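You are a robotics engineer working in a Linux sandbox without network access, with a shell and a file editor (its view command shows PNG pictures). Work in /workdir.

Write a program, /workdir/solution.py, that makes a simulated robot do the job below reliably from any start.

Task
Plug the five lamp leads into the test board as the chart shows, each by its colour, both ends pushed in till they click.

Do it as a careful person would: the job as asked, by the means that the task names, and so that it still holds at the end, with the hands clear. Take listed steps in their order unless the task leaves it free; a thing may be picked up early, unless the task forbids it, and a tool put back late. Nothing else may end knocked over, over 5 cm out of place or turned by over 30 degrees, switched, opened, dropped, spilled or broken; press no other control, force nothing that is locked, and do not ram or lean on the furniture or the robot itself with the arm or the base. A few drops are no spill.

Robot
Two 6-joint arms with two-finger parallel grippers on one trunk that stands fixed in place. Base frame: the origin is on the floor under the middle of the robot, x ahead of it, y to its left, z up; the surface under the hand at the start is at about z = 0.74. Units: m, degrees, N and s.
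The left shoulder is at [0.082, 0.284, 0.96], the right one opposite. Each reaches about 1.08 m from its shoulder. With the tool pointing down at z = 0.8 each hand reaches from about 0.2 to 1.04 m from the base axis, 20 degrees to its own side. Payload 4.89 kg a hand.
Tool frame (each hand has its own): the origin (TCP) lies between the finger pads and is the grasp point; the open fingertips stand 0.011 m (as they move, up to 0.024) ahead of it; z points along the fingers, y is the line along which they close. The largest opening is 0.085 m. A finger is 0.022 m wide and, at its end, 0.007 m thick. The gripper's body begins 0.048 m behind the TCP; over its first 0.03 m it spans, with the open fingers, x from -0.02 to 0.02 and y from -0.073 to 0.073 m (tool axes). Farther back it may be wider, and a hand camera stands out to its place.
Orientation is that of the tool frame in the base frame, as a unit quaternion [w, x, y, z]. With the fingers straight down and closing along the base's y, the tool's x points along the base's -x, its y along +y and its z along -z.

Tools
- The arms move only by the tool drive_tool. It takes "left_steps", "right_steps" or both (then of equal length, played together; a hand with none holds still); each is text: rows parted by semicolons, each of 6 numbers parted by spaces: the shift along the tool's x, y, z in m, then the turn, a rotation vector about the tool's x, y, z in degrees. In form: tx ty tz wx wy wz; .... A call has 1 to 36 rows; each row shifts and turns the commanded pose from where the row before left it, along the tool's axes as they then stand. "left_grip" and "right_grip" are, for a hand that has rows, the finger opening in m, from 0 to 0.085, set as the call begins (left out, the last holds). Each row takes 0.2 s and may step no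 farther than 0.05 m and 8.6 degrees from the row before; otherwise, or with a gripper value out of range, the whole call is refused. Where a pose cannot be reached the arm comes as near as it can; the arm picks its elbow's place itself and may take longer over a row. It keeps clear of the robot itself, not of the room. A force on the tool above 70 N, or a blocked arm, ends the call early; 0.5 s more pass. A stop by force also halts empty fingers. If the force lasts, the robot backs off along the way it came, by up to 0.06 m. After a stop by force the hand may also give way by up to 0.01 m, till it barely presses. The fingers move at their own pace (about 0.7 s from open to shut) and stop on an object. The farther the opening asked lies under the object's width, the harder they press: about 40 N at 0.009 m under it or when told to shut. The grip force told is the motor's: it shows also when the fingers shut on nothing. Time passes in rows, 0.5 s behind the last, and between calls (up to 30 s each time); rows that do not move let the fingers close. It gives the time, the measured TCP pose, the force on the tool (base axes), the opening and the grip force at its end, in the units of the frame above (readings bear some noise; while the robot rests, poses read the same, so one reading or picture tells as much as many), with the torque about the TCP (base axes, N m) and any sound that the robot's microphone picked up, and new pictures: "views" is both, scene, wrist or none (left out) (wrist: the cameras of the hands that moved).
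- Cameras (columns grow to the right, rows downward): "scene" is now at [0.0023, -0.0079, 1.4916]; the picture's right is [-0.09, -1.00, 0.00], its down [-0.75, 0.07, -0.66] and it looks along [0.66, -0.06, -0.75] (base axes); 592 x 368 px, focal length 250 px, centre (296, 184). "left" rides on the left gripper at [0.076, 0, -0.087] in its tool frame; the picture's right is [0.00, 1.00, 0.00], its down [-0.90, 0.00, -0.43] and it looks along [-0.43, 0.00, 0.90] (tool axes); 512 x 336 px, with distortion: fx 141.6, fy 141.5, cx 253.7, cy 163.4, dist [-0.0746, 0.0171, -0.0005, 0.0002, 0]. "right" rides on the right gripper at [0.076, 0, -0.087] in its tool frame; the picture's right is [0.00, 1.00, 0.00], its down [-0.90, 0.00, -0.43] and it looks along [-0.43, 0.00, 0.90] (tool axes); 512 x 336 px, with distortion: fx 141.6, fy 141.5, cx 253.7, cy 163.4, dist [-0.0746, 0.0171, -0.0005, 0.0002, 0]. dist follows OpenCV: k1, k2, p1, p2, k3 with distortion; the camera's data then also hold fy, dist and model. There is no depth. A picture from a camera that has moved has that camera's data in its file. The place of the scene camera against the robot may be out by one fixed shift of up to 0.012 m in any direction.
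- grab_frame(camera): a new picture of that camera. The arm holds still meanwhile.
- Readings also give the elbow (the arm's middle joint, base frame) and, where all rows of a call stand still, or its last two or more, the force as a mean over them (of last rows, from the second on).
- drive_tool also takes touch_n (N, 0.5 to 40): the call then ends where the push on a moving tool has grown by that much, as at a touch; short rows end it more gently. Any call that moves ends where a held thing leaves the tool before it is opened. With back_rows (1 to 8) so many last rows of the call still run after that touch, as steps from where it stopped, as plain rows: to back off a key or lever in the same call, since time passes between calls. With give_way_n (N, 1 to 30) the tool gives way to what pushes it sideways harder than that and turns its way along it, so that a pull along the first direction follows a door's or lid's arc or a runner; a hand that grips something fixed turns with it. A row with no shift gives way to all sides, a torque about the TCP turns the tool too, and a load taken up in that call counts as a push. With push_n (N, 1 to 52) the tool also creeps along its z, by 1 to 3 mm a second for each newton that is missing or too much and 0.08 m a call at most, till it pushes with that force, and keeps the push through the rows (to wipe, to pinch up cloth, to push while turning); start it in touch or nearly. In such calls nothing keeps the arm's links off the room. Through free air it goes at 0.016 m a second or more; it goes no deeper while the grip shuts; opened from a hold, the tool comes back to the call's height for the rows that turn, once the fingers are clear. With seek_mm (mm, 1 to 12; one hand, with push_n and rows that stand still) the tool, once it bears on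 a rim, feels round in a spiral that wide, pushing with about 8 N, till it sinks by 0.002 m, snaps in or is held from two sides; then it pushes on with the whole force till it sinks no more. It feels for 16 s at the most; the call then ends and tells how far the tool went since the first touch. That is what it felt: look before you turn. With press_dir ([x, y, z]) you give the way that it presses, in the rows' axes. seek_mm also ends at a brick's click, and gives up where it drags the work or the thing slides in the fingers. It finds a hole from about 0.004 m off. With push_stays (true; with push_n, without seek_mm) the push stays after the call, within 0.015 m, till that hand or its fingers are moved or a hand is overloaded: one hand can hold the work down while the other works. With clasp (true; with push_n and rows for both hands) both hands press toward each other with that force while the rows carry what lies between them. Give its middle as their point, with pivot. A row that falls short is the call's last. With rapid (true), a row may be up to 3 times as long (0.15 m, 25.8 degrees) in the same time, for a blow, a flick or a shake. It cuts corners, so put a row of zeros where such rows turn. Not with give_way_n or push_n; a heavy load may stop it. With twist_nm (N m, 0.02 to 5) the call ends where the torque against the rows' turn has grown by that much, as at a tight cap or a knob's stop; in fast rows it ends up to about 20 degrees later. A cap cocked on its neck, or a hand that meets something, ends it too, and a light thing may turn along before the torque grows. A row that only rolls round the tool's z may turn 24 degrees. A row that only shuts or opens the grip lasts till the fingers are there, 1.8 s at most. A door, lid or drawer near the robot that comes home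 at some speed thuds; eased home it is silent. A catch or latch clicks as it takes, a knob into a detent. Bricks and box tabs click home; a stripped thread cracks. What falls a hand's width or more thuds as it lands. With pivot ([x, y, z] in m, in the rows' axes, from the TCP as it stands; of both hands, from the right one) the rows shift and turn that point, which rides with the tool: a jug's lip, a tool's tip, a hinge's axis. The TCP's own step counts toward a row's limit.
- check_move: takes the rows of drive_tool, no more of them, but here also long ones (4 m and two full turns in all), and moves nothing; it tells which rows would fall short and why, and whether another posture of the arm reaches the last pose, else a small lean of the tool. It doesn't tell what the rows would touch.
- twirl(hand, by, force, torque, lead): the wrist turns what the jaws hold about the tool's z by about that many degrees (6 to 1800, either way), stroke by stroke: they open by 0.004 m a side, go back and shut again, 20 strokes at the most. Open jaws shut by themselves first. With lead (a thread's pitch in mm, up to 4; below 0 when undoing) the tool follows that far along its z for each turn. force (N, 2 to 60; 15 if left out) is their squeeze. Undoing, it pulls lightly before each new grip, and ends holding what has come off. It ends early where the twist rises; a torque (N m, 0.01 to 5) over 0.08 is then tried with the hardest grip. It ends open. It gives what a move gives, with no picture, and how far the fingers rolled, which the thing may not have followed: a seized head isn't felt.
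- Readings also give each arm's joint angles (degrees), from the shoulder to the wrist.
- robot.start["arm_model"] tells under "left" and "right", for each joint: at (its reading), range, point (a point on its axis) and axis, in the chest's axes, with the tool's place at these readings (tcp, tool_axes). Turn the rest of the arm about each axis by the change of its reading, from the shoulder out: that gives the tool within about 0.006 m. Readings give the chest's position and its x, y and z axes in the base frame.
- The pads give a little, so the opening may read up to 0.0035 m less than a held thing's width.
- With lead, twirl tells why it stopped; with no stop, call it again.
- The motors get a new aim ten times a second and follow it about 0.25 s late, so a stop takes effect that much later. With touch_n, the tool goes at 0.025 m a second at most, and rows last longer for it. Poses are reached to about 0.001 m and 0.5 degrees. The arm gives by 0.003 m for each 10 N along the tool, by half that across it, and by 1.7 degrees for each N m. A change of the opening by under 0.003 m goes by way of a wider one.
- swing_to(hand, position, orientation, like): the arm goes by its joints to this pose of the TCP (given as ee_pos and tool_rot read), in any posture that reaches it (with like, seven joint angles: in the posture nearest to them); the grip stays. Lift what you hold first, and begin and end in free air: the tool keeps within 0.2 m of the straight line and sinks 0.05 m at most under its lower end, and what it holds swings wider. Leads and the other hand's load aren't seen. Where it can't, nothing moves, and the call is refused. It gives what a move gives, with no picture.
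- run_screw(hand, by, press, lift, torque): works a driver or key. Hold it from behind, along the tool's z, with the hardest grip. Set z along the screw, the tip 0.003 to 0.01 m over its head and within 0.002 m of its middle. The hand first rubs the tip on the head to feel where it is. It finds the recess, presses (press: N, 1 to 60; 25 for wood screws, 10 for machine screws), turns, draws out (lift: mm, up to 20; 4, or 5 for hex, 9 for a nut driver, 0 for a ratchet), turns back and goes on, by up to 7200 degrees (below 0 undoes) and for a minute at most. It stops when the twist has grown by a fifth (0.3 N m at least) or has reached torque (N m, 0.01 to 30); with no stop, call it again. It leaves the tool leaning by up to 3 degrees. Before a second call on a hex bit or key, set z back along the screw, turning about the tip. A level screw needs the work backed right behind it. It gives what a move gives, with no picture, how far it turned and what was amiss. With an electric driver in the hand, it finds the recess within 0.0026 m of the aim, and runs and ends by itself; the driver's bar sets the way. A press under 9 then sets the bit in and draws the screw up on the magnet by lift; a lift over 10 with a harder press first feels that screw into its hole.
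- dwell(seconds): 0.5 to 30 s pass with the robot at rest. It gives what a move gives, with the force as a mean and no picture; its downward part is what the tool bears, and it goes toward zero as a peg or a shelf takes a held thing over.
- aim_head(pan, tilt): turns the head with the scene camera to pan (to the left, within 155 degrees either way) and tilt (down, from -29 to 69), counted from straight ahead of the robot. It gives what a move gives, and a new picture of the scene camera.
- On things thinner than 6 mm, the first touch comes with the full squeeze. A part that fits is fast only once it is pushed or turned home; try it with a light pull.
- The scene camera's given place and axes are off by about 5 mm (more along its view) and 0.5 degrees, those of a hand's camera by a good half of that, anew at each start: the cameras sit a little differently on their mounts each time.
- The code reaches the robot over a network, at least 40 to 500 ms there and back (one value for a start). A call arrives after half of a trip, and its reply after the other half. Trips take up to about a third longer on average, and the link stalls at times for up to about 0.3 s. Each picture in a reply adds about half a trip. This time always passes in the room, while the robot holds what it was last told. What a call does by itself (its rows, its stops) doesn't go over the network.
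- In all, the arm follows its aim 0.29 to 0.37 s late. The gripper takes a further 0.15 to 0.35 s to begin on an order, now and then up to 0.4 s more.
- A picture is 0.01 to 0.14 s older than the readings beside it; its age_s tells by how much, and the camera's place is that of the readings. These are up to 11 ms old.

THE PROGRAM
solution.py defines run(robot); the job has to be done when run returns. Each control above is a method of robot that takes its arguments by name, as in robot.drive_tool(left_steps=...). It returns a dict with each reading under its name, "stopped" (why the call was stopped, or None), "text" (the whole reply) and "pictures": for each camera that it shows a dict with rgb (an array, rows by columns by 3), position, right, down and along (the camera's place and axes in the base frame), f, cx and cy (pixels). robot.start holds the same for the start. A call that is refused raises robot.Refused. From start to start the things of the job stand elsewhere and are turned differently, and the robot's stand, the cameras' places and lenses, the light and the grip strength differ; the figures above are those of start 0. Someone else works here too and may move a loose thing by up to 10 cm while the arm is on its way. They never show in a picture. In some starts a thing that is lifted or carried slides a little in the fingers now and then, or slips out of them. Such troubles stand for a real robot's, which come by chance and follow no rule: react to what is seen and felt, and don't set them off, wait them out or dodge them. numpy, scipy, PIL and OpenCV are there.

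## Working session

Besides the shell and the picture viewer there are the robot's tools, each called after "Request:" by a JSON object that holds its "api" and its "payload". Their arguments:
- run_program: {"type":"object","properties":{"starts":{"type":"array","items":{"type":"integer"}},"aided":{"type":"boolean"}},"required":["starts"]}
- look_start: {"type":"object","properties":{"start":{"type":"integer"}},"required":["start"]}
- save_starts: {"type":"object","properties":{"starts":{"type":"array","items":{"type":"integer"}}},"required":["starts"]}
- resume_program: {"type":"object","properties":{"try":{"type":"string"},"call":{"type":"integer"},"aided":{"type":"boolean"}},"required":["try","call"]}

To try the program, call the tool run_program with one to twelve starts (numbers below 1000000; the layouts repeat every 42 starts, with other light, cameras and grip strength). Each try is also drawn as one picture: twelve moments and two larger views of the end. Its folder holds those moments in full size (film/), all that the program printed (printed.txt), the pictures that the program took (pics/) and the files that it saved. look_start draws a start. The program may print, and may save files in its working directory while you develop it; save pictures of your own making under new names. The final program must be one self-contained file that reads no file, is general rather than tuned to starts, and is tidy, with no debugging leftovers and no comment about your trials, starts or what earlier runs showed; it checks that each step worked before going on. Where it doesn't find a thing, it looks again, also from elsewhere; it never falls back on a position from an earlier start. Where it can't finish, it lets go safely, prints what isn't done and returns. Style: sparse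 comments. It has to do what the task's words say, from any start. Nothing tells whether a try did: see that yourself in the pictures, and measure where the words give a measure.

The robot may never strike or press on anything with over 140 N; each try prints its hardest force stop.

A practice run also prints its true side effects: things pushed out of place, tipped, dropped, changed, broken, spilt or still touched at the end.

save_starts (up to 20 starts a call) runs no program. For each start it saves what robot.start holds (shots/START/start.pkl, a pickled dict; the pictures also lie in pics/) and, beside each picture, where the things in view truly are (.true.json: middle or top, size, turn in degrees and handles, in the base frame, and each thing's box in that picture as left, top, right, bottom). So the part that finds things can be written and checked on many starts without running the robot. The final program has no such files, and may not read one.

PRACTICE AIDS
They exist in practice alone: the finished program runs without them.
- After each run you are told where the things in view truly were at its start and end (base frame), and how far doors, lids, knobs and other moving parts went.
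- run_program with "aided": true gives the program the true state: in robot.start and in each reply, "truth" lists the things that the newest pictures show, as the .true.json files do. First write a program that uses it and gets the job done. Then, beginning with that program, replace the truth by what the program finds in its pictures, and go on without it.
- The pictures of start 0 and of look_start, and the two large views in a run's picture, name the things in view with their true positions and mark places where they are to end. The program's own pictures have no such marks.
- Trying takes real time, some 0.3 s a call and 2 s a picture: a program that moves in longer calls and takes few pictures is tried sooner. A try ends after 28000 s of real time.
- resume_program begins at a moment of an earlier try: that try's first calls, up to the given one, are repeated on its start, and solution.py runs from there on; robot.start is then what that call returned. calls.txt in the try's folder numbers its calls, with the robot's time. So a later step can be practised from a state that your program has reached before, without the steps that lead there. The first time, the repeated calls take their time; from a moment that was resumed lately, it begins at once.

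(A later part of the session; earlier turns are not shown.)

```bash
cd /workdir/dev; cat parts/p4_arm.py parts/p5_plan.py
```

```text
# ---------------------------------------------------------------- the room and the arms

class Setback(Exception):
    """A step that did not work out; looking again and choosing anew may mend it."""


class Room:
    """What the arms have to keep clear of."""

    def __init__(self):
        self.board = self.chart = self.ground = None
        self.table = TABLE_Z
        self.plugs = {}
        self.seated = set()
        self.wires = {}

    def boxes(self, skip=(), plugs=True):
        """Pose, half size and margin of each obstacle."""
        out = [(Pose([0.04, 0, 0.4], np.eye(3)), (0.14, 0.55, 0.40), 0.02), (Pose([-0.02, 0, 1.2], np.eye(3)), (0.09, 0.09, 0.4), 0.02)]
        if self.board is not None:
            out.append((self.board.moved(-UP * BOARD_HEIGHT / 2), (*BOARD_HALF, BOARD_HEIGHT / 2), 0.001))
            out.append((self.board.moved(-UP * BOARD_HEIGHT), (0.012, BOARD_HALF[1] + 0.022, 0.006), 0.001))
            out.append((self.board @ Pose([0.58, 0, 0], np.eye(3)), (0.3, 1.0, 0.12), 0.0))
            out.append((self.board @ Pose([0.73, 0, 0], np.eye(3)), (0.3, 1.0, 1.0), 0.0))
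        if self.chart is not None:
            out.append((self.chart @ Pose([CHART_SIZE[0] / 2, 0, -0.05], np.eye(3)), (*CHART_SIZE / 2, 0.05), 0.008))
        return out + [(pose.moved(-0.003 * pose.R[:, 2]), PLUG_HALF[key[1]] + [0, 0, 0.003], 0.001)
                      for key, pose in self.plugs.items() if plugs and key not in skip]

    def distance(self, points, skip=(), reach=0.1, plugs=True):
        """How far each of several clusters of points is from the obstacles, point by point; true up to reach."""
        out = points[..., 2] - self.table
        middle = points.mean(1)
        size = norm(points - middle[:, None]).max(1, initial=0)
        for pose, half, margin in self.boxes(skip, plugs):
            near = box_distance(pose.local(middle), half) < size + reach
            out[near] = np.minimum(out[near], box_distance(pose.local(points[near]), half) - margin)
        return out

    def wire_points(self, skip=()):
        return np.concatenate([np.zeros((0, 3))] + [w for colour, w in self.wires.items() if colour not in skip])


def hand_points(gap):
    """Points on the hand's outside, each with the margin that it needs."""
    points, margins = [], []
    for k, (low, high) in enumerate(hand_boxes(gap)):
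        finger = 4 <= k < 8
        counts = np.ceil((high - low) / (0.011 if finger else 0.019)).astype(int) + 1
        index = grid(*map(np.arange, counts))
        index = index[((index == 0) | (index == counts - 1)).any(1)]
        points.append(low + index / (counts - 1) * (high - low))
        margins.append(np.full(len(index), 0.0 if finger else 0.003))
    return np.concatenate(points), np.concatenate(margins)


def stack(poses):
    return np.array([pose.p for pose in poses]), np.array([pose.R for pose in poses])


def subdivide(start, poses, step, spin):
    out = []
    for pose in poses:
        distance, angle = start.gap(pose)
        n = max(1, int(np.ceil(distance / step)), int(np.ceil(angle / spin)))
        out += [start.toward(pose, (i + 1) / n) for i in range(n)]
        start = pose
    return out


LOOK_TURNS = np.array([turn(UP, yaw) @ turn(heading(way), tilt) @ DOWN for yaw in range(-150, 151, 30)
                       for way, tilt in [(0, 0)] + [(w, t) for t in (15, 30, 45) for w in range(0, 360, 45)]])
SIGHT = turn(Y, 10 - CAMERA_TILT) @ UP


class Arm:
    def __init__(self, robot, name, room, readings):
        self.robot, self.name, self.room, self.readings = robot, name, room, readings
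        self.kinematics = Kinematics(robot.start["arm_model"][name], np.array(robot.start["chest position"]), SIDE[name])
        self.aim = self.pose
        self.mount = self.pose.inv() @ camera_pose(robot.start["pictures"][name])
        self.home = Pose([0.42, 0.66 * SIDE[name], TABLE_Z + 0.36], DOWN)
        self.other = None

    def read(self, what):
        return self.readings[f"{self.name}_{what}"]

    @property
    def pose(self):
        w, x, y, z = self.read("tool_rot")
        return Pose(self.read("ee_pos"), Rotation.from_quat([x, y, z, w]).as_matrix())

    @property
    def gap(self):
        return self.read("finger_gap")

    @property
    def joints(self):
        return np.array(self.read("joint angles"))[[0, 1, 3, 4, 5, 6]]

    def check(self, p, R, gap, skip=()):
        """For many poses: the joint angles, their distance from the limits, and the clearance from the room."""
        joints, room, centres, radii = self.kinematics.solve(p, R)
        clear = np.full(len(p), -1.0)
        ok = np.flatnonzero(room > 0)
        clear[ok] = (self.room.distance(centres[ok], skip) - radii - 0.008).min(1)
        _, _, others, sizes = self.kinematics_of_other()
        apart = norm(centres[ok][:, :, None] - others) - radii[:, None] - sizes - 0.04
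        clear[ok] = np.minimum(clear[ok], apart.min((1, 2)))
        ok = np.flatnonzero(clear > -0.02)
        points, margins = hand_points(gap)
        points = points @ R[ok].transpose(0, 2, 1) + p[ok][:, None]
        clear[ok] = np.minimum(clear[ok], (self.room.distance(points, skip, 0.03) - margins).min(1))
        return joints, room, clear

    def kinematics_of_other(self):
        pose = self.other.pose
        joints, room, centres, radii = self.other.kinematics.solve(pose.p, pose.R)
        return joints, room, np.r_[centres, [pose @ [0, 0, -0.06]]], np.r_[radii, 0.1]

    def wire_distance(self, p, R, gap, wires):
        """For many poses, how far each of the wire points is from the hand."""
        local = (wires - p[:, None]) @ R
        out = np.minimum(box_distance(local - [0, 0, -0.2], (0.03, 0.03, 0.1)) - 0.01, 1.0)
        near = norm(local - [0, 0, -0.05]) < 0.16
        for low, high in hand_boxes(gap):
            out[near] = np.minimum(out[near], box_distance(local[near] - (low + high) / 2, (high - low) / 2))
        return out

    def passable(self, start, poses, gap, margin=0.0, skip=(), wires=None):
        """Whether the straight ways through the poses can be followed; the margin is eased at both ends."""
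        p, R = stack([start] + subdivide(start, poses, 0.015, 8))
        joints, room, clear = self.check(p, R, gap, skip)
        if room[1:].min() < min(2, room[0] - 0.5) or np.abs(np.diff(joints, axis=0)).max() > 35:
            return False
        gone, left = norm(p - p[0]), norm(p - p[-1])
        needed = lambda d, wanted: np.minimum(wanted, np.minimum(d[0] - 0.0005 + 0.15 * gone, max(d[-1], 0) - 0.0005 + 0.15 * left))
        if (clear < needed(clear, margin)).any():
            return False
        if wires is not None and len(wires):
            apart = self.wire_distance(p, R, gap, wires).min(1)
            return not (apart < needed(apart, 0.02) - 0.004).any()
        return True

    def climbs(self, pose, z):
        """Ways from a pose up to the height z: straight, drawing back, or righting the hand."""
        if pose.p[2] > z - 0.01:
            return [[]]
        lift = lambda p, R: Pose([*p[:2], max(z, p[2])], R)
        along, tilt = pose.R[:, 2], np.degrees(np.arccos(np.clip(-pose.R[2, 2], -1, 1)))
        upright = turn(np.cross(along, -UP), tilt) @ pose.R
        back = pose.moved(-0.06 * along)
        return [[lift(pose.p, pose.R)], [back, lift(back.p, pose.R)], [lift(pose.p, upright)], [back, lift(back.p, upright)],
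                [lift(pose.p - 0.1 * unit(level(pose.p - self.kinematics.base)), upright)]]

    def route(self, goal, gap, start=None, skip=(), floor=0.0):
        """Poses that lead to the goal through free air, crossing no lower than floor, or None."""
        start = start or self.aim
        heights = [floor] + [z for z in self.room.table + np.array([0.12, 0.2, 0.3, 0.38]) if z > floor + 0.02]
        for wires in (self.room.wire_points(), None):
            free = lambda a, poses: not poses or self.passable(a, poses, gap, 0.015, skip, wires)
            for z in heights if wires is not None else heights[::-1]:
                ups, downs = ([[pose] + way for way in self.climbs(pose, z) if free(pose, way)][:2] for pose in (start, goal))
                for up, down in itertools.product(ups, downs):
                    for across in ([down[-1]], self.kinematics.sweep(up[-1], down[-1])):
                        if free(up[-1], across):
                            return up[1:] + across + down[-2::-1]
        return None

    def drive(self, poses, grip=None, step=0.04, spin=8.0, rest=1, **options):
        """Goes straight through the poses and returns the last reply."""
        path = subdivide(self.aim, poses, step, spin)
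        path += [path[-1] if path else self.aim] * rest
        if grip is not None:
            options[self.name + "_grip"] = float(np.clip(grip, 0.0, 0.085))
        second_tries = 2
        while path:
            part, path = path[:36], path[36:]
            rows = [a.inv() @ b for a, b in zip([self.aim] + part, part)]
            options[self.name + "_steps"] = "; ".join(" ".join(f"{v:.6f}" for v in (*row.p, *np.degrees(log_rot(row.R)))) for row in rows)
            reply = self.robot.drive_tool(**options)
            self.readings.update(reply)
            self.aim = part[-1]
            distance, angle = self.aim.gap(self.pose)
            if reply["stopped"] or distance > 0.012 or angle > 4:
                self.aim = self.pose
                if reply["stopped"] or distance > 0.04 or angle > 12 or not second_tries:
                    return dict(reply, stopped=reply["stopped"] or "fell short")
                path = subdivide(self.aim, part[-1:], step, spin) + part[-1:] + path
                second_tries -= 1
        return reply

    def call(self, rows, **options):
        """A call in which the tool finds its own way."""
        reply = self.robot.drive_tool(**{self.name + "_steps": rows}, **options)
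        self.readings.update(reply)
        self.aim = self.pose
        return reply

    def go(self, poses, **options):
        stopped = self.drive(poses, **options)["stopped"]
        if stopped:
            raise Setback(f"the {self.name} arm was stopped: {stopped}")

    def approach(self, goal, offset, **options):
        """Goes to the goal by way of a nearby stop, where the arm's miss is measured and then allowed for."""
        self.go([goal.moved(offset)], step=0.015, rest=2, **options)
        miss = self.aim.p - self.pose.p
        self.go([goal.moved(miss * (norm(miss) > 0.0012))], step=0.006, rest=2, **options)

    def travel(self, goal, grip=None, **options):
        way = self.route(goal, max(self.gap, grip or 0), **options)
        if way is None:
            raise Setback(f"no free way for the {self.name} arm")
        self.go(way, grip=grip, rest=2)

    def look(self):
        return View(self.robot.grab_frame(camera=self.name)["pictures"][self.name], self.pose @ self.mount, self.pose, self.gap)

    def viewpoints(self, target, distance):
        """Reachable poses with the target in the clear part of the picture: places, turns, lines of sight, joints."""
        sight = LOOK_TURNS @ SIGHT
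        p = target - distance * sight - LOOK_TURNS @ CAMERA_AT
        joints, room, clear = self.check(p, LOOK_TURNS, 0.085)
        ok = (room > 6) & (clear > 0.015)
        ok &= self.room.distance(target - np.linspace(0.015, distance, 16)[:, None] * sight[:, None], plugs=False).min(1) > 0.002
        wires = self.room.wire_points()
        if len(wires):
            ok[ok] = self.wire_distance(p[ok], LOOK_TURNS[ok], 0.085, wires).min(1) > 0.02
        return p[ok], LOOK_TURNS[ok], sight[ok], joints[ok]

    def look_at(self, target, distance, wanted, apart=()):
        """A picture of the target along about the wanted line, and from another side than the views in apart; or None."""
        for more in (0.0, 0.04, 0.09):
            p, R, sight, joints = self.viewpoints(target, distance + more)
            angle = lambda line: np.degrees(np.arccos(np.clip(sight @ unit(line), -1, 1)))
            cost = angle(wanted) + 0.12 * np.abs(joints - self.joints).max(1) + 0.05 * np.abs(joints[:, 5])
            for view in apart:
                cost += 4 * np.maximum(38 - angle(target - view.pose.p), 0)
            for i in np.argsort(cost)[:4]:
                way = self.route(Pose(p[i], R[i]), 0.085) if cost[i] < 75 + 500 * more else None
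                if way:
                    self.go(way, grip=0.085, rest=2)
                    return self.look()
        return None

    @property
    def parked(self):
        return self.aim.gap(self.home)[0] < 0.01

    def park(self, grip=None):
        if not self.parked:
            self.travel(self.home, grip)


# ---------------------------------------------------------------- choosing grasps and ways

CABLE = 0.25
TRAIL = 0.215
FRONT_LANE = -0.115
SLANTS = (30, 35, 40, 45, 50, 55)
STEEP_SLANTS = (45, 60, 75, 90, 105, 120, 135)


def partner(key):
    return key[0], "flat" if key[1] == "holder" else "holder"


def cable_curve(a, b, floor):
    """Points along the cable between two plugs, were it to lie undisturbed."""
    t = np.linspace(0, 1, 26)[:, None]
    ends = [pose @ [0, 0, -BOOT] for pose in (a, b)]
    for pull in np.arange(0.02, 0.2, 0.005):
        c, d = (end - pull * pose.R[:, 2] for end, pose in zip(ends, (a, b)))
        points = (1 - t) ** 3 * ends[0] + 3 * t * (1 - t) * ((1 - t) * c + t * d) + t ** 3 * ends[1]
        if norm(np.diff(points, axis=0)).sum() > CABLE:
            break
    points[:, 2] = np.maximum(points[:, 2], floor + 0.002)
    return points


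def lying(p, way, floor, dip=0.0):
    """A plug just over the table at p, with its nose toward the given azimuth and dipped."""
    z = floor + 0.0125 + 0.016 * np.sin(np.radians(dip))
    return Pose([*p[:2], z], turn(UP, way) @ turn(Y, dip) @ frame(X, UP))


class Grasp:
    """A hold on a plug's sides, with the hand slanted back over the cable; poses are the tool's in the plug's frame."""

    def __init__(self, kind, roll, slant, camera, slop, high, play):
        across = roll // 90 % 2 if kind == "flat" else 0
        self.roll, self.slant, self.camera = roll, slant, camera
        self.width = 2 * PLUG_HALF[kind][1 - across]
        self.opening = self.width + 2 * play
        s, c = np.sin(np.radians(slant)), np.cos(np.radians(slant))
        tip = np.array([FINGER_HALF * abs(c) - PLUG_HALF[kind][across] + 0.0012 + high, 0, 0.0095 - FINGER_HALF * s])
        z = np.array([-s, 0, c])
        tool = Pose(tip - finger_reach(self.width) * z, frame(z, camera * np.array([c, 0, s])))
        self.held = Pose(np.zeros(3), turn(UP, roll)) @ tool
        self.taken = Pose(np.zeros(3), turn(UP, slop)) @ self.held
        self.cost = 0.3 * abs(slop) + 2000 * high + 1000 * (0.008 - play) + 4 * across + 7 * (camera < 0)

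    def upright(self, p, z, way):
        """The hand pointing down over p, with the plug's nose toward the given azimuth."""
        return Pose([*p[:2], z], frame(-UP, self.camera * heading(way)))


def grasps(kind, slants):
    rolls, slops = ((0, 90, 180, 270), (0, -12, 12, -25, 25)) if kind == "flat" else ((0, 15, -15, *range(30, 331, 30)), (0,))
    fits = ((0.0, 0.008), (0.003, 0.008), (0.0, 0.004), (0.003, 0.004))
    return [Grasp(kind, *choice, *fit) for choice in itertools.product(rolls, slants, (1, -1), slops) for fit in fits]


GRASPS = {(kind, slants): grasps(kind, slants) for kind in PLUG_HALF for slants in (SLANTS, STEEP_SLANTS)}


def brushing(arm, p, R, gap, wires):
    """For each pose, about how many centimetres of cable the hand would push aside."""
    if not len(wires):
        return np.zeros(len(p))
    return np.clip((0.015 - arm.wire_distance(p, R, gap, wires)) / 0.02, 0, 1.5).sum(1)


def picks(arm, key, slants, strays):
    """The grasps by which the arm can take the plug where it is: (cost, grasp, joint angles)."""
    room, out = arm.room, []
    plug, own = room.plugs[key], room.wires.get(key[0], np.zeros((0, 3)))
    wires = np.r_[room.wire_points([key[0]]), own[norm(own - plug.p) > 0.05]]
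    wires = wires[wires[:, 2] > room.table + 0.012]
    usable = [g for g in GRASPS[key[1], slants] if plug.R[2] @ g.taken.R[:, 2] < -0.45]
    for opening in {g.opening for g in usable}:
        group = [g for g in usable if g.opening == opening]
        p, R = stack([plug @ g.taken for g in group])
        joints, space, clear = arm.check(p, R, opening, [key])
        ok = np.flatnonzero((space > 3) & (clear > -0.0003))
        if not len(ok):
            continue
        p, R = p[ok], R[ok]
        _, space_above, clear_above = arm.check(p + 0.045 * UP, R, opening, [key])
        jaws = box_distance((strays - p[:, None]) @ R - [0, 0, 0.005], (FINGER_HALF, opening / 2 + 0.008, 0.019))
        cost = 1.5 * brushing(arm, p, R, opening, wires) + 3 * np.sqrt((jaws < 0.0015).sum(1)) + 30 / space[ok] + 15 * np.abs(R[:, 2, 1])
        out += [(c + group[i].cost, group[i], joints[i]) for c, i, free in zip(cost, ok, (space_above > 3) & (clear_above > 0)) if free]
    return sorted(out, key=lambda pick: pick[0])


def within_reach(arm, start, stops, end, pulls):
    """The stops leant outward and drawn in as far as the arm's reach needs, without needless rolls of the wrist."""
    kinematics, (p, R) = arm.kinematics, stack(stops)
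    pull, tilt = grid(pulls, (0, 15, 30, 45)).T
    out = unit(level(p - kinematics.base))[:, None]
    p, R = p[:, None] - pull[:, None] * out, exp_rot((np.cross(out, UP) * np.radians(tilt)[:, None]).reshape(-1, 3)).reshape(len(p), -1, 3, 3) @ R[:, None]
    ends, roll = kinematics.solve(*stack([start, end]))[0][:, 5], kinematics.solve(p, R)[0][..., 5]
    allowed = np.clip(ends.mean() + wrap(roll - ends.mean()), max(ends.min() - 100, -165), min(ends.max() + 100, 165))
    R = R @ turn(UP, (kinematics.side * (roll - allowed)).ravel()).reshape(R.shape)
    best = (np.minimum(kinematics.solve(p, R)[1], 8) - 0.02 * tilt - 15 * pull).argmax(1)
    return [Pose(p[i, k], R[i, k]) for i, k in enumerate(best)]


def carry_stops(arm, key, grasp, start, end, trail):
    """Poses that take the held plug from start to over end.

    With the other end plugged in, they keep within the cable's length of it. Otherwise they lift the whole lead,
    set the other end down toward the azimuth trail and draw the cable out from there.
    """
    room, other = arm.room, arm.room.plugs[partner(key)].p
    wires, low = room.wire_points([key[0]]), room.table
    way = azimuth(start.p - other)

    def crest(*points):
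        line = np.concatenate([np.linspace(a, b, 20) for a, b in zip(points, points[1:])])
        near = norm(level(wires[:, None] - line)).min(1) < 0.05
        over_board = box_distance(room.board.local(line)[:, :2], BOARD_HALF).min() < 0.04
        return wires[near, 2].max(initial=low + over_board * BOARD_HEIGHT)

    if partner(key) in room.seated:
        swing = wrap(azimuth(end.p - other) - way)
        beyond = wrap(azimuth(grasp.camera * end.R[:, 0]) - way - swing)
        arc = [(other + r * heading(way + s * swing), way + s * (swing + beyond)) for s, r in ((0, 0.12), (0.5, 0.09), (1, 0.105))]
        z = np.clip(crest(*(p for p, _ in arc), end.p, other) + 0.085, low + 0.17, low + 0.24)
        stops, pulls = [grasp.upright(p, z, nose) for p, nose in arc], (0.0, 0.03)
    else:
        dip = np.cos(np.radians(grasp.slant))
        aside, drop = 0.05 + 0.03 * dip, 0.295 - 0.04 * dip
        standing = (end @ grasp.held.inv()).R[2, 2] < -0.95
        landing = end.p + (TRAIL + 0.035 if standing else 0.31) * heading(trail)
        lane = [room.board @ [FRONT_LANE, np.clip(room.board.local(p)[1], -0.21, 0.21), 0] for p in (other, landing)]
        lane = lane if crest(other, *lane, landing) < crest(other, landing) - 0.03 else []
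        z, over = crest(other, *lane, landing) + drop + 0.02, landing - aside * heading(trail)
        stops = [grasp.upright(other + 0.12 * heading(way), low + drop, way), grasp.upright(other + aside * heading(way), z, way),
                 *(grasp.upright(p, z, trail + 180) for p in lane), grasp.upright(over, z, trail + 180), grasp.upright(over, low + drop - 0.04, trail + 180),
                 grasp.upright(end.p + 0.03 * heading(trail), max(end.p[2], crest(end.p, over) - 0.03) + 0.06, trail + 180)]
        pulls = (0.0, 0.04, 0.08, 0.12, 0.16)
    return [start.moved(0.045 * UP), *within_reach(arm, start, stops, end, pulls), end.moved(0.04 * UP)]


def trails(room, key, socket):
    """Ways for the loose end to trail from a socket onto open table: (cost, azimuth)."""
    ways = np.arange(-180.0, 180.0, 10.0)
    spread = socket + TRAIL * heading(ways[:, None] + [-20, -10, 0, 10, 20])
    local = room.board.local(spread)[..., :2]
    cramped = np.clip(1 - box_distance(local, BOARD_HALF) / 0.06, 0, 2) + np.clip((local[..., 0] - 0.04) / 0.05, 0, 3)
    cost = (25 * room.ground.clutter(spread) + 15 * cramped) @ np.array([0.1, 0.25, 0.3, 0.25, 0.1])
    wires = room.wire_points([key[0]])
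    wires = wires[wires[:, 2] > room.board.p[2]]
    if len(wires):
        lines = socket + np.linspace(0.02, 0.2, 10)[:, None] * heading(ways)[:, None]
        cost += 20 * np.clip(1 - norm(level(lines[:, :, None] - wires)).min((1, 2)) / 0.035, 0, 1)
    return list(zip(cost, ways))


def seatings(arm, key, grasp, socket, before=None):
    """The ways in which the arm, coming from the joint angles before, can seat the plug held so: (cost, the plug's pose)."""
    room = arm.room
    seats = [Pose(socket, room.board.R @ turn(UP, yaw) @ DOWN) for yaw in range(0, 360, 15 if key[1] == "holder" else 180)]
    p, R = stack([seat @ grasp.held for seat in seats])
    joints, space, clear = arm.check(p, R, grasp.width + 0.012, [key])
    _, space_back, clear_back = arm.check(p - 0.05 * R[..., 2], R, grasp.width + 0.012, [key])
    space = np.minimum(space, space_back)
    cost = 2 * brushing(arm, p, R, grasp.width, room.wire_points([key[0]])) + 30 / np.maximum(space, 1) + 0.4 * abs(grasp.slant - 35)
    before = joints if before is None else before[None]
    if partner(key) in room.seated:
        other, lean = room.plugs[partner(key)].p, azimuth(-R[..., 2])
        span = azimuth(socket - other)
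        swing, beyond = wrap(span - azimuth(room.plugs[key].p - other)), wrap(lean - span)
        wound = 360 * np.round((SIDE[arm.name] * (joints - before)[:, 5] - swing - beyond) / 360)
        cost += 0.03 * np.abs(beyond - swing + wound) + 0.4 * np.maximum(np.abs(beyond) - 105, 0) + 0.03 * np.abs(wound)
    cost += 0.02 * np.abs(joints - before).max(1)
    return [(cost[i], seats[i]) for i in np.flatnonzero((space > 3) & (clear > 0) & (clear_back > 0))]


def resting_places(room, key):
    """Places on open table from which the plug will be easy to take: (cost, p, the nose's azimuth)."""
    plug = room.plugs[key]
    if partner(key) in room.seated:
        other = room.plugs[partner(key)].p
        swings = [(cost, way, abs(wrap(way - azimuth(plug.p - other)))) for cost, way in trails(room, key, other)]
        return [(cost + 0.03 * swing + 5 * (swing < 15), other + TRAIL * heading(way), way) for cost, way, swing in swings]
    out = []
    for u, v, yaw in grid((-0.14, -0.1, -0.06), np.arange(-0.48, 0.49, 0.04), (-20, 0, 20)):
        line = room.board @ ([u, v, 0] + np.linspace(0, 0.3, 7)[:, None] * heading(yaw))
        beside = box_distance(room.board.local(line)[:, :2], BOARD_HALF).min()
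        if beside > 0.07:
            way = azimuth(line[-1] - line[0])
            p, way = (line[0], way + 180) if key[1] == "flat" else (line[-1], way)
            out.append((25 * room.ground.clutter(line) @ [0.35, 0.15, 0.1, 0.1, 0.1, 0.1, 0.1] + 8 * norm(level(p - plug.p)) + 0.1 / beside, p, way))
    return out


class Plan:
    def __init__(self, arm, key, grasp, end, trail, legs, seat=None):
        self.arm, self.key, self.grasp, self.end, self.trail, self.legs, self.seat = arm, key, grasp, end, trail, legs, seat


def first_workable(key, options, start=None):
    """The cheapest of the options (cost, arm, grasp, end, trail, seat) for which there is a way."""
    blocked = 0
    for _, arm, grasp, end, trail, seat in sorted(options, key=lambda option: option[0])[:600]:
        stops = carry_stops(arm, key, grasp, start or arm.room.plugs[key] @ grasp.taken, end, trail)
        if arm.kinematics.solve(*stack(stops))[1].min() > 2:
            legs = [arm.kinematics.sweep(a, b, straight=True) for a, b in zip(stops, stops[1:])]
            if arm.passable(stops[0], sum(legs, []), grasp.width, 0.008, [key, partner(key)]):
                return Plan(arm, key, grasp, end, trail, legs, seat)
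            blocked += 1
        if blocked > 80:
            break
    return None


def plan_seating(arms, key, socket, strays, toll):
    room, options = arms[0].room, []
    ways = [(0.0, None)] if partner(key) in room.seated else sorted(trails(room, key, socket))[:11]
    for arm in arms:
        known = set()
        for cost, grasp, joints in picks(arm, key, SLANTS, strays):
            like = grasp.roll, grasp.slant, grasp.camera
            if like not in known and len(known) < 24:
                known.add(like)
                options += [(cost + more + extra + toll(arm, grasp), arm, grasp, seat @ grasp.held, way, seat)
                            for more, seat in sorted(seatings(arm, key, grasp, socket, joints), key=lambda s: s[0])[:4] for extra, way in ways]
    return first_workable(key, options)


def layings(arm, key, grasp, cost):
    """Options for laying the plug held so down on open table."""
    room, options = arm.room, []
    held = Pose(np.zeros(3), turn(UP, -grasp.roll)) @ grasp.held
    places = [(more + 0.05 * dip, lying(p, way, room.table, dip) @ held, way + 180)
              for more, p, way in sorted(resting_places(room, key), key=lambda place: place[0])[:8] for dip in (0, 25, 50) if dip <= max(90 - grasp.slant, 0)]
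    _, space, clear = arm.check(*stack([end for _, end, _ in places]), grasp.opening, [key, partner(key)])
    return [(cost + more, arm, grasp, end, trail, None) for (more, end, trail), s, c in zip(places, space, clear) if s > 3 and c > 0]


def plan_moving(arms, key, strays, toll):
    options = []
    for arm in arms:
        ranked = sorted(((cost + 0.1 * abs(grasp.slant - 75) + toll(arm, grasp), grasp) for cost, grasp, _ in picks(arm, key, STEEP_SLANTS, strays)),
                        key=lambda pick: pick[0])
        for cost, grasp in list({(g.slant, g.camera): (c, g) for c, g in ranked[::-1]}.values()):
            options += sorted(layings(arm, key, grasp, cost), key=lambda option: option[0])[:5]
    return first_workable(key, options)


def plan_pressing(arms, key, socket, toll):
    """A hold on a plug that already stands in its socket."""
    options = []
    for arm, slant, camera in itertools.product(arms, (35, 45), (1, -1)):
        grasp = Grasp(key[1], 0, slant, camera, 0, 0.0, 0.006)
        options += [(cost + grasp.cost + toll(arm, grasp), Plan(arm, key, grasp, seat @ grasp.held, None, [], seat))
                    for cost, seat in seatings(arm, key, grasp, socket)]
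    return min(options, key=lambda option: option[0], default=(0, None))[1]
```

```bash
cd /workdir/dev; cat parts/p3_plugs.py; cat rec.py dbg.py; sed -n 1,40p parts/p2_board.py
```

```text
# ---------------------------------------------------------------- plugs
# A plug's frame: origin in the middle of its body, z toward its nose, y across its wider side.

PLUG_HALF = {"holder": np.array([0.0095, 0.0095, 0.012]), "flat": np.array([0.0075, 0.011, 0.012])}
NOSE = {"holder": 0.012, "flat": 0.010}
BOOT = 0.021
HUE = {"red": 2.0, "yellow": 47.0, "green": 158.0, "blue": 220.0}
PAINT, WHITE, METAL, RUBBER, WIRE = range(5)
CUE_WEIGHTS = np.array([0.245, 0.122, 0.082, 0.163, 0.49, 0.245])
CUE_NEEDED = {"holder": np.array([0.7, 0, 0, 0.4, 0, 0]), "flat": np.array([0.4, 0, 0, 0.5, 0, 0])}
CUE_CHANCE = np.array([0.1, 0.1, 0.1, 0.5, 0.0, 0.9])


class Shape:
    """Sample points on the faces and edges of a plug."""

    def __init__(self, kind, nose):
        self.half, self.faces, self.edges = PLUG_HALF[kind] * [0.95, 0.95, 0.99], [], []
        ring = lambda radius, n: radius * heading(np.arange(n) * 360 / n)
        oblong = lambda x, y: np.array([[x, y, 0], [-x, y, 0], [-x, -y, 0], [x, -y, 0]])
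        if kind == "holder":
            self.add(ring(0.0101, 10), -0.012, 0.012, PAINT, 4, ends=(True, True))
            if nose:
                self.add(ring(0.0068, 8), 0.012, 0.023, METAL, 2, rims=(False, True), strength=0.6)
        else:
            body = oblong(*PLUG_HALF[kind][:2])
            self.add(body, -0.012, -0.0095, WHITE, 1, ends=(True, False))
            self.add(body, -0.0095, -0.0055, PAINT, 1, rims=(False, False))
            self.add(body, -0.0055, 0.012, WHITE, 3, ends=(False, True))
            if nose:
                self.add(oblong(0.003, 0.0073), 0.012, 0.022, METAL, 2, rims=(False, True), strength=0.7)
        self.add(ring(0.003, 6), -BOOT, -0.012, RUBBER, 2, taper=1.5, rims=(False, False))
        self.add(ring(0.0012, 4), -0.034, -BOOT - 0.002, WIRE, 3, rims=(False, False), strength=0.0)
        self.faces = [np.array(column) for column in zip(*self.faces)]
        self.edges = [np.array(column) for column in zip(*self.edges)]

    def add(self, outline, z0, z1, stuff, count, taper=1.0, ends=(False, False), rims=(True, True), strength=1.0):
        at = lambda q, t: q * (1 + (taper - 1) * t) + UP * (z0 + t * (z1 - z0))
        following = np.roll(outline, -1, 0)
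        normals = unit(np.cross(following - outline, UP))
        for k, (a, b, normal) in enumerate(zip(outline, following, normals)):
            width = norm(b - a)
            across = (np.arange(int(width / 0.007) + 1) + 0.5) / (int(width / 0.007) + 1)
            for t in (np.arange(count) + 0.5) / count:
                self.faces += [(at(a + s * (b - a), t), normal, width * (z1 - z0) / count / len(across), stuff) for s in across]
                if strength:
                    self.edges.append((at(a, t), UP, normal, normals[k - 1], len(outline) == 4, strength * (z1 - z0) / count, stuff))
            for t, s in itertools.product((0, 1), across):
                q, cap = a + s * (b - a), UP * (2 * t - 1)
                if rims[t]:
                    real = ends[t] or stuff == METAL
                    crease = stuff == WHITE or stuff == METAL and len(outline) == 4 or stuff == PAINT and t == 1
                    self.edges.append((at(q, t), unit(b - a), normal, cap if real else normal, crease, strength * width / len(across), stuff))
                if ends[t]:
                    self.faces.append((at(0.8 * q, t), cap, 0.25 * width * norm(q) / len(across), stuff))

    def hidden(self, points, eye):
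        """For each place of the eye, which of the points lie behind the plug's body."""
        out, ends = np.zeros((len(eye), len(points)), bool), np.abs(points[:, 2]) > 0.0121
        first, last = 0.0, 1.0
        for half, q, e in zip(self.half, points[ends].T, eye.T):
            way = 1 / (e[:, None] - q + 1e-9)
            a, b = (-half - q) * way, (half - q) * way
            first, last = np.maximum(first, np.minimum(a, b)), np.minimum(last, np.maximum(a, b))
        out[:, ends] = first < last
        return out


SHAPES = {(kind, nose): Shape(kind, nose) for kind in PLUG_HALF for nose in (False, True)}


class Clues:
    """What each pixel of a view suggests: a lead's colour, black, white, an edge."""

    def __init__(self, view):
        self.view, rgb = view, view.rgb + 1
        grey = rgb.mean(2)
        plain = (np.ptp(rgb, axis=2) < 0.2 * grey) & (grey > np.percentile(grey[view.free > 0], 40))
        rgb = rgb / np.median(rgb[plain] / grey[plain, None], 0).astype(np.float32)
        hue, saturation, value = cv2.split(cv2.cvtColor(rgb, cv2.COLOR_RGB2HSV))
        ground = np.where(view.free > 0, grey, np.median(grey[plain]))[::4, ::4]
        ground = cv2.resize(cv2.blur(ndi.percentile_filter(ground, 60, 15), (5, 5)), grey.shape[::-1]) + 5
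        strong = np.clip((saturation - 0.12) / 0.35, 0, 1) * np.clip((value * saturation - 6) / 12, 0, 1)
        self.paint = {colour: strong * np.exp(-(wrap(hue - h) / (13 if colour == "yellow" else 20)) ** 2) for colour, h in HUE.items()}
        self.dark = self.paint["black"] = np.clip((0.75 - value / ground) / 0.3, 0, 1) * (1 - strong)
        self.white = np.clip((grey / ground - 0.9) / 0.3, -1, 1) * (1 - strong) - strong
        self.layers = {colour: np.dstack([paint, self.white, self.dark, view.free]).astype(np.float32) for colour, paint in self.paint.items()}
        soft = cv2.GaussianBlur(np.sqrt(rgb), (0, 0), 0.6)
        gx, gy = (cv2.Scharr(soft, cv2.CV_32F, *d, scale=1 / 32) for d in ((1, 0), (0, 1)))
        xx, yy, xy = (gx * gx).mean(2), (gy * gy).mean(2), (gx * gy).mean(2)
        power = xx + yy + 1e-6
        scale = np.sqrt(power * (cv2.dilate(power, np.ones((3, 3))) + 0.0004 * ground))
        self.edge = np.dstack([(xx - yy) / scale, 2 * xy / scale, view.free]).astype(np.float32)

    def cues(self, key, p, R, nose=True):
        """For each pose, how well the picture agrees with each feature of the plug, and how much of that is in view."""
        shape, view, layers = SHAPES[key[1], nose], self.view, self.layers[key[0]]
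        eye = ((view.pose.p - p)[:, None] @ R)[:, 0]
        turned = R.transpose(0, 2, 1)
        pixels = lambda points: view.project(points @ turned + p[:, None]).astype(np.float32)
        read = lambda image, uv: cv2.remap(image, uv, None, cv2.INTER_LINEAR, borderValue=0).transpose(2, 0, 1)
        found = []

        def note(values, weights, full):
            total = weights.sum(1)
            found.append(((values * weights).sum(1) / (total + 1e-12), np.minimum(total / (full + 1e-12), 1)))

        points, normals, areas, stuff = shape.faces
        paint, white, dark, free = read(layers, pixels(points))
        shown = np.clip(unit(eye) @ normals.T - 0.15, 0, 1) * areas * ~shape.hidden(points, eye)
        w = shown * (free > 0.9)
        note(paint, w * (stuff == PAINT), 0.6 * (shown * (stuff == PAINT)).sum(1))
        note(dark, w * (stuff == RUBBER), 1.5e-5)
        note(paint, w * (stuff == WIRE), 8e-6)
        if key[1] == "flat":
            note((1 + white) / 2, w * (stuff == WHITE), 0.6 * (shown * (stuff == WHITE)).sum(1))
        else:
            note(1 - np.maximum(paint, white), w * (stuff == METAL), 4e-5)

        points, tangents, one, other, crease, lengths, stuff = shape.edges
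        uv = pixels(points)
        along = pixels(points + 0.001 * tangents) - uv
        tx, ty = unit(along).transpose(2, 0, 1)
        a, b, free = read(self.edge, uv)
        one, other = (eye @ n.T > (n * points).sum(1) for n in (one, other))
        shown = norm(along) * lengths * ~shape.hidden(points, eye) * ((one ^ other) | (one & other & crease))
        w = shown * (free > 0.9)
        note(a * (ty * ty - tx * tx) - b * 2 * tx * ty, w, 0.6 * shown.sum(1))
        outward = np.stack([-ty, tx], -1)
        outward *= np.sign(((uv - pixels(points * UP * 0.9)) * outward).sum(-1))[..., None]
        around = read(layers, uv + 2.5 * outward.astype(np.float32))
        note(1 - around[0], w * (one ^ other) * (stuff != METAL), 0.3 * shown.sum(1))
        return np.array(found).transpose(1, 2, 0)

    def score(self, key, p, R):
        values, seen = self.cues(key, p, R)
        lacking = np.maximum(CUE_NEEDED[key[1]] - values, 0)
        return (seen * (CUE_WEIGHTS * (values - CUE_CHANCE) - 0.5 * lacking)).sum(1)

    def likeness(self, key, p, R, nose=True):
        """A score for a plug in the hand or in its socket, where shade and the light board spoil some cues."""
        values, seen = self.cues(key, p, R, nose)
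        return (seen * (values - CUE_CHANCE)) @ (CUE_WEIGHTS * [1, 1, 1, 0, 1, 0])


def plug_poses(x):
    """Rows of place, azimuth, dip and roll as places and axes."""
    return x[:, :3], Rotation.from_euler("ZYZ", np.c_[x[:, 3], x[:, 4] + 90, x[:, 5] + 180], degrees=True).as_matrix()


def plug_row(pose):
    way, dip, roll = Rotation.from_matrix(pose.R).as_euler("ZYZ", degrees=True)
    return np.r_[pose.p, way, dip - 90, roll - 180]


def plug_corners(kind):
    nose = (0.005, 0.005) if kind == "holder" else (0.003, 0.007)
    body = 0.0095 * heading(np.arange(0, 360, 45))[:, :2] if kind == "holder" else grid((-0.0075, 0.0075), (-0.011, 0.011))
    return np.r_[[(*q, z) for q in body for z in (-0.012, 0.012)], grid((-nose[0], nose[0]), (-nose[1], nose[1]), [0.012 + NOSE[kind]])]


def plug_seeds(clues, key, room, centre, reach, lifts=(0.0,)):
    """Rows for plug_poses at the spots within reach of the centre that have the lead's colour or the plug's white."""
    view, rows = clues.view, []
    blur = 0.004 * view.f[0] / max(norm(centre - view.pose.p), 0.12)
    cues = [(clues.paint[key[0]], 0.0075 * (key[1] == "flat"))] + [(clues.white, 0.0)] * (key[1] == "flat")
    for (cue, ahead), lift in itertools.product(cues, lifts):
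        strength = cv2.GaussianBlur(cue * view.free, (0, 0), blur) - cv2.GaussianBlur(cue * view.free, (0, 0), 4 * blur)
        v, u = np.nonzero((strength > 0.06) & (view.free > 0))
        if not len(u):
            continue
        pixels = np.c_[u, v][np.argsort(-strength[v, u])]
        spots, high = (view.hits(pixels, z + lift + 0.013) for z in (room.table, room.table + BOARD_HEIGHT))
        on_board = (np.abs(room.board.local(high)[:, :2]) < BOARD_HALF).all(1)
        spots[on_board] = high[on_board]
        printed = (key[0] == "black" or cue is clues.white) * on_board * (board_print(*room.board.local(high).T[:2]) > 0)
        spots = spots[(norm(level(spots - centre)) < reach) & ~printed & (room.distance(spots[None] + 0.02 * UP, plugs=False)[0] > -0.01)]
        spots = spots[np.sort(np.unique(np.round(spots[:, :2] / 0.007), axis=0, return_index=True)[1])[:120]]
        for way, (dip, roll) in itertools.product(range(0, 360, 24), ((0, 0), (30, 0) if key[1] == "holder" else (0, 90))):
            p = spots + ahead * heading(way) - UP * (0.0055 if dip == roll == 0 else 0.0)
            rows.append(np.c_[p, np.tile([way, dip, roll], (len(p), 1))])
    return np.concatenate([np.zeros((0, 6))] + rows)


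def fit_plug(clues, key, room, seeds, spread=1.0, rounds=14):
    """The plug's pose that suits all the views best, and the score of each view."""
    if not len(seeds):
        return None, np.zeros(len(clues))
    corners = plug_corners(key[1])

    def score(x):
        p, R = plug_poses(x)
        seen = np.mean([c.score(key, p, R) for c in clues], 0)
        points = corners @ R.transpose(0, 2, 1) + p[:, None]
        air = np.minimum(points[..., 2] - room.table, box_distance(room.board.local(points) + UP * BOARD_HEIGHT, (*BOARD_HALF, BOARD_HEIGHT))).min(1)
        askew = np.tanh(np.abs(x[:, 4]) / 8) + np.tanh(np.abs((x[:, 5] + 45) % 90 - 45) / 8) * (key[1] == "flat")
        return seen - 30 * np.maximum(-air - 0.0005, 0) - 0.06 * np.tanh(np.maximum(air - 0.0005, 0) / 0.006) - 0.025 * askew - 3 * np.maximum(air, 0) * (len(clues) == 1)

    x, _ = climb(score, seeds, spread * np.array([0.004, 0.004, 0.003, 12, 10, 12 * (key[1] == "flat")]), rounds)
    p, R = plug_poses(x[None])
    return Pose(p[0], R[0]), np.array([c.score(key, p, R)[0] for c in clues])


def stray_cables(clues, key, pose, room):
    """Points of other leads' cables that lie on the table round a plug."""
    steps = np.arange(-0.04, 0.0401, 0.002)
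    points = plane(Pose([*pose.p[:2], room.table + 0.003], np.eye(3)), steps, steps)
    found = np.zeros(points.shape[:2], bool)
    for colour in set(COLOURS) - {key[0]}:
        found |= np.min([c.view.sample(c.paint[colour] * c.view.free, points) for c in clues], 0) > (0.8 if colour == "black" else 0.5)
    own = box_distance(pose.local(points) * [0.3, 1, 1], (*PLUG_HALF[key[1]][:2], 0.024)) < 0.001
    return points[found & ~own]
import pickle, time as _time
class Rec:
    """dev only: logs replies"""
    def __init__(s,robot):
        s._r=robot; s.start=robot.start; s.Refused=robot.Refused; s._last=dict(robot.start); s._n=0; s.tag=''; s.truth={t['name']:t for t in robot.start.get('truth') or []}
        pickle.dump({k:v for k,v in robot.start.items() if k!='pictures'},open('start.pkl','wb'))
    def __getattr__(s,name):
        f=getattr(s._r,name)
        def call(**kw):
            r=f(**kw); s._n+=1
            s._last.update({k:v for k,v in r.items() if k!='pictures'})
            if r.get('truth'): s.truth.update({t['name']:t for t in r['truth']})
            for c,p in (r.get('pictures') or {}).items():
                pickle.dump(dict(pic=p,last=dict(s._last),truth=r.get('truth'),cam=c,tag=s.tag),open('v%03d_%s.pkl'%(s._n,c),'wb'))
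            with open('log.txt','a') as o:
                h='left' if 'left_steps' in kw else 'right' if 'right_steps' in kw else None
                o.write('%d %s %s '%(s._n,s.tag,name)+str({k:v for k,v in kw.items() if not k.endswith('steps')}))
                if h: o.write(' %s rows %d t %s %s F %s gap %s/%s J %s %s %s'%(h,kw[h+'_steps'].count(';')+1,r['t'],r[h+'_ee_pos'],r[h+'_force'],r[h+'_finger_gap'],r[h+'_grip_force'],r[h+'_joint angles'],r['stopped'] or '',r.get('heard','')))
                if 'short' in r.get('text',''): o.write(' TEXT '+r['text'][:300].replace('\n',' '))
                o.write('\n')
            return r
        return call
np.set_printoptions(precision=4,suppress=True,linewidth=200)
_run=run; _J=[None]; _t0=_time.time()
def TRACE(*a):
    j=_J[0]; r=j.robot
    if a[0]=='plan':
        p=a[1]; g=p.grasp; P=j.room.plugs[p.key]; B=j.room.board
        t=r.truth.get(p.key[0]+{'holder':' holder plug','flat':' banded flat plug'}[p.key[1]])
        e=(P.local(np.array(t['centre']))-[0,0,NOSE[p.key[1]]/2])*1000 if t else np.zeros(3)
        r.tag='%s_%s'%p.key
        a=('PLAN',*p.key,'at',(P.p-B.p).round(3),plug_row(P)[3:].round(),'err',e.round(1),p.arm.name,'roll',g.roll,'slant',g.slant,'cam',g.camera,'c%.0f'%g.cost,'lean %.0f'%azimuth(-p.end.R[:,2]),'trail',p.trail,'SEAT' if p.seat else 'MOVE %s'%(p.end.p-B.p).round(2))
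    a=[round(float(x),3) if isinstance(x,(float,np.floating)) else x[29:70] if isinstance(x,str) and x.startswith('stopped in') else x for x in a]
    print('[%d %.0f %.0f %.0f]'%(r._n,r._last['t'],_time.time()-_t0,_time.process_time()),*a,flush=True)
def _wrap(name,tag):
    f=getattr(Job,name)
    def g(self,*a,**k):
        old=self.robot.tag; self.robot.tag=tag(*a) if callable(tag) else tag
        try: return f(self,*a,**k)
        finally: self.robot.tag=old
    setattr(Job,name,g)
_wrap('find_board','cal'); _wrap('scene','scene'); _wrap('read_chart','chart'); _wrap('find_leads','survey'); _wrap('inspect','inspect'); _wrap('locate',lambda k:'locate_%s_%s'%k)
_init=Job.__init__
def _i(self,robot): _init(self,robot); _J[0]=self
Job.__init__=_i
_fp=fit_plug
def fit_plug(clues,key,room,seeds,**k):
    P,s=_fp(clues,key,room,seeds,**k)
    if P is not None: open('fits.txt','a').write('%d %s %s n%d %s %s %s\n'%(_J[0].robot._n,_J[0].robot.tag,key,len(seeds),(P.p-room.board.p).round(4),plug_row(P)[3:].round(),s.round(2)))
    return P,s
_adv=Job.advance
class _Cap(BaseException): pass
def _a(self,c):
    r=self.room
    if self.robot._last['t']>1650: raise _Cap()
    pickle.dump(dict(n=self.robot._n,board=(r.board.p,r.board.R),chart=(r.chart.p,r.chart.R),table=r.table,plugs={k:(v.p,v.R) for k,v in r.plugs.items()},seated=r.seated,wires=r.wires,columns=self.columns,shift=self.scene_shift,mounts=[(a.mount.p,a.mount.R) for a in self.arms]),open('state%03d.pkl'%self.robot._n,'wb'))
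    return _adv(self,c)
Job.advance=_a
def run(robot):
    try: _run(Rec(robot))
    except _Cap: print('CAP; seated',len(_J[0].room.seated))
    print('real %.0f cpu %.0f'%(_time.time()-_t0,_time.process_time()))
import builtins as _b
def print(*a,**k):
    with open('trace.txt','a') as o: _b.print(*a,file=o)
    if not (isinstance(a[0],str) and a[0].startswith('[')): _b.print(*a)
# ---------------------------------------------------------------- board and chart

TABLE_Z = 0.74
BOARD_HALF = np.array([0.10, 0.16])
BOARD_HEIGHT = 0.04
ROW = {"holder": 0.06, "flat": -0.044}
COLUMNS = np.array([0.12, 0.06, 0.0, -0.06, -0.12])
SOCKETS = np.array([[ROW[kind], v, 0.0] for kind in ("holder", "flat") for v in COLUMNS])


def plane(pose, us, vs):
    u, v = np.meshgrid(us, vs, indexing="ij")
    return pose @ np.stack([u, v, 0 * u], -1)


def bezel(kind, u, v):
    """Signed distance from the outline of a socket's dark surround."""
    if kind == "holder":
        return np.hypot(u, v) - 0.015
    return np.maximum(np.abs(u) - 0.01, np.abs(v) - 0.015)


def board_print(u, v):
    """How dark the board's top is expected to be, from 0 to 1."""
    dark = 0.0
    for column in COLUMNS:
        w = v - column
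        for kind in ROW:
            dark = np.maximum(dark, bezel(kind, u - ROW[kind], w) < 0)
        dark = np.maximum(dark, 0.6 * ((np.abs(u + 0.080) < 0.013) & (np.abs(w) < 0.007)))
        dark = np.maximum(dark, 0.6 * ((np.abs(u - 0.031) < 0.008) & (np.abs(w) < 0.018)))
    return np.maximum(dark, 0.3 * ((np.abs(u - 0.002) < 0.005) & (np.abs(v) < 0.095)))


def find_board(view):
    """Rough pose of the board's top, and how well it matches."""
    res = 0.004
    xs, ys = np.arange(0.25, 1.2, res), np.arange(-0.6, 0.6, res)
    grey = view.sample(view.rgb.mean(2), plane(Pose([0, 0, TABLE_Z + BOARD_HEIGHT], np.eye(3)), xs, ys))
    du, dv = np.meshgrid(np.arange(-28, 29) * res, np.arange(-42, 43) * res, indexing="ij")
```

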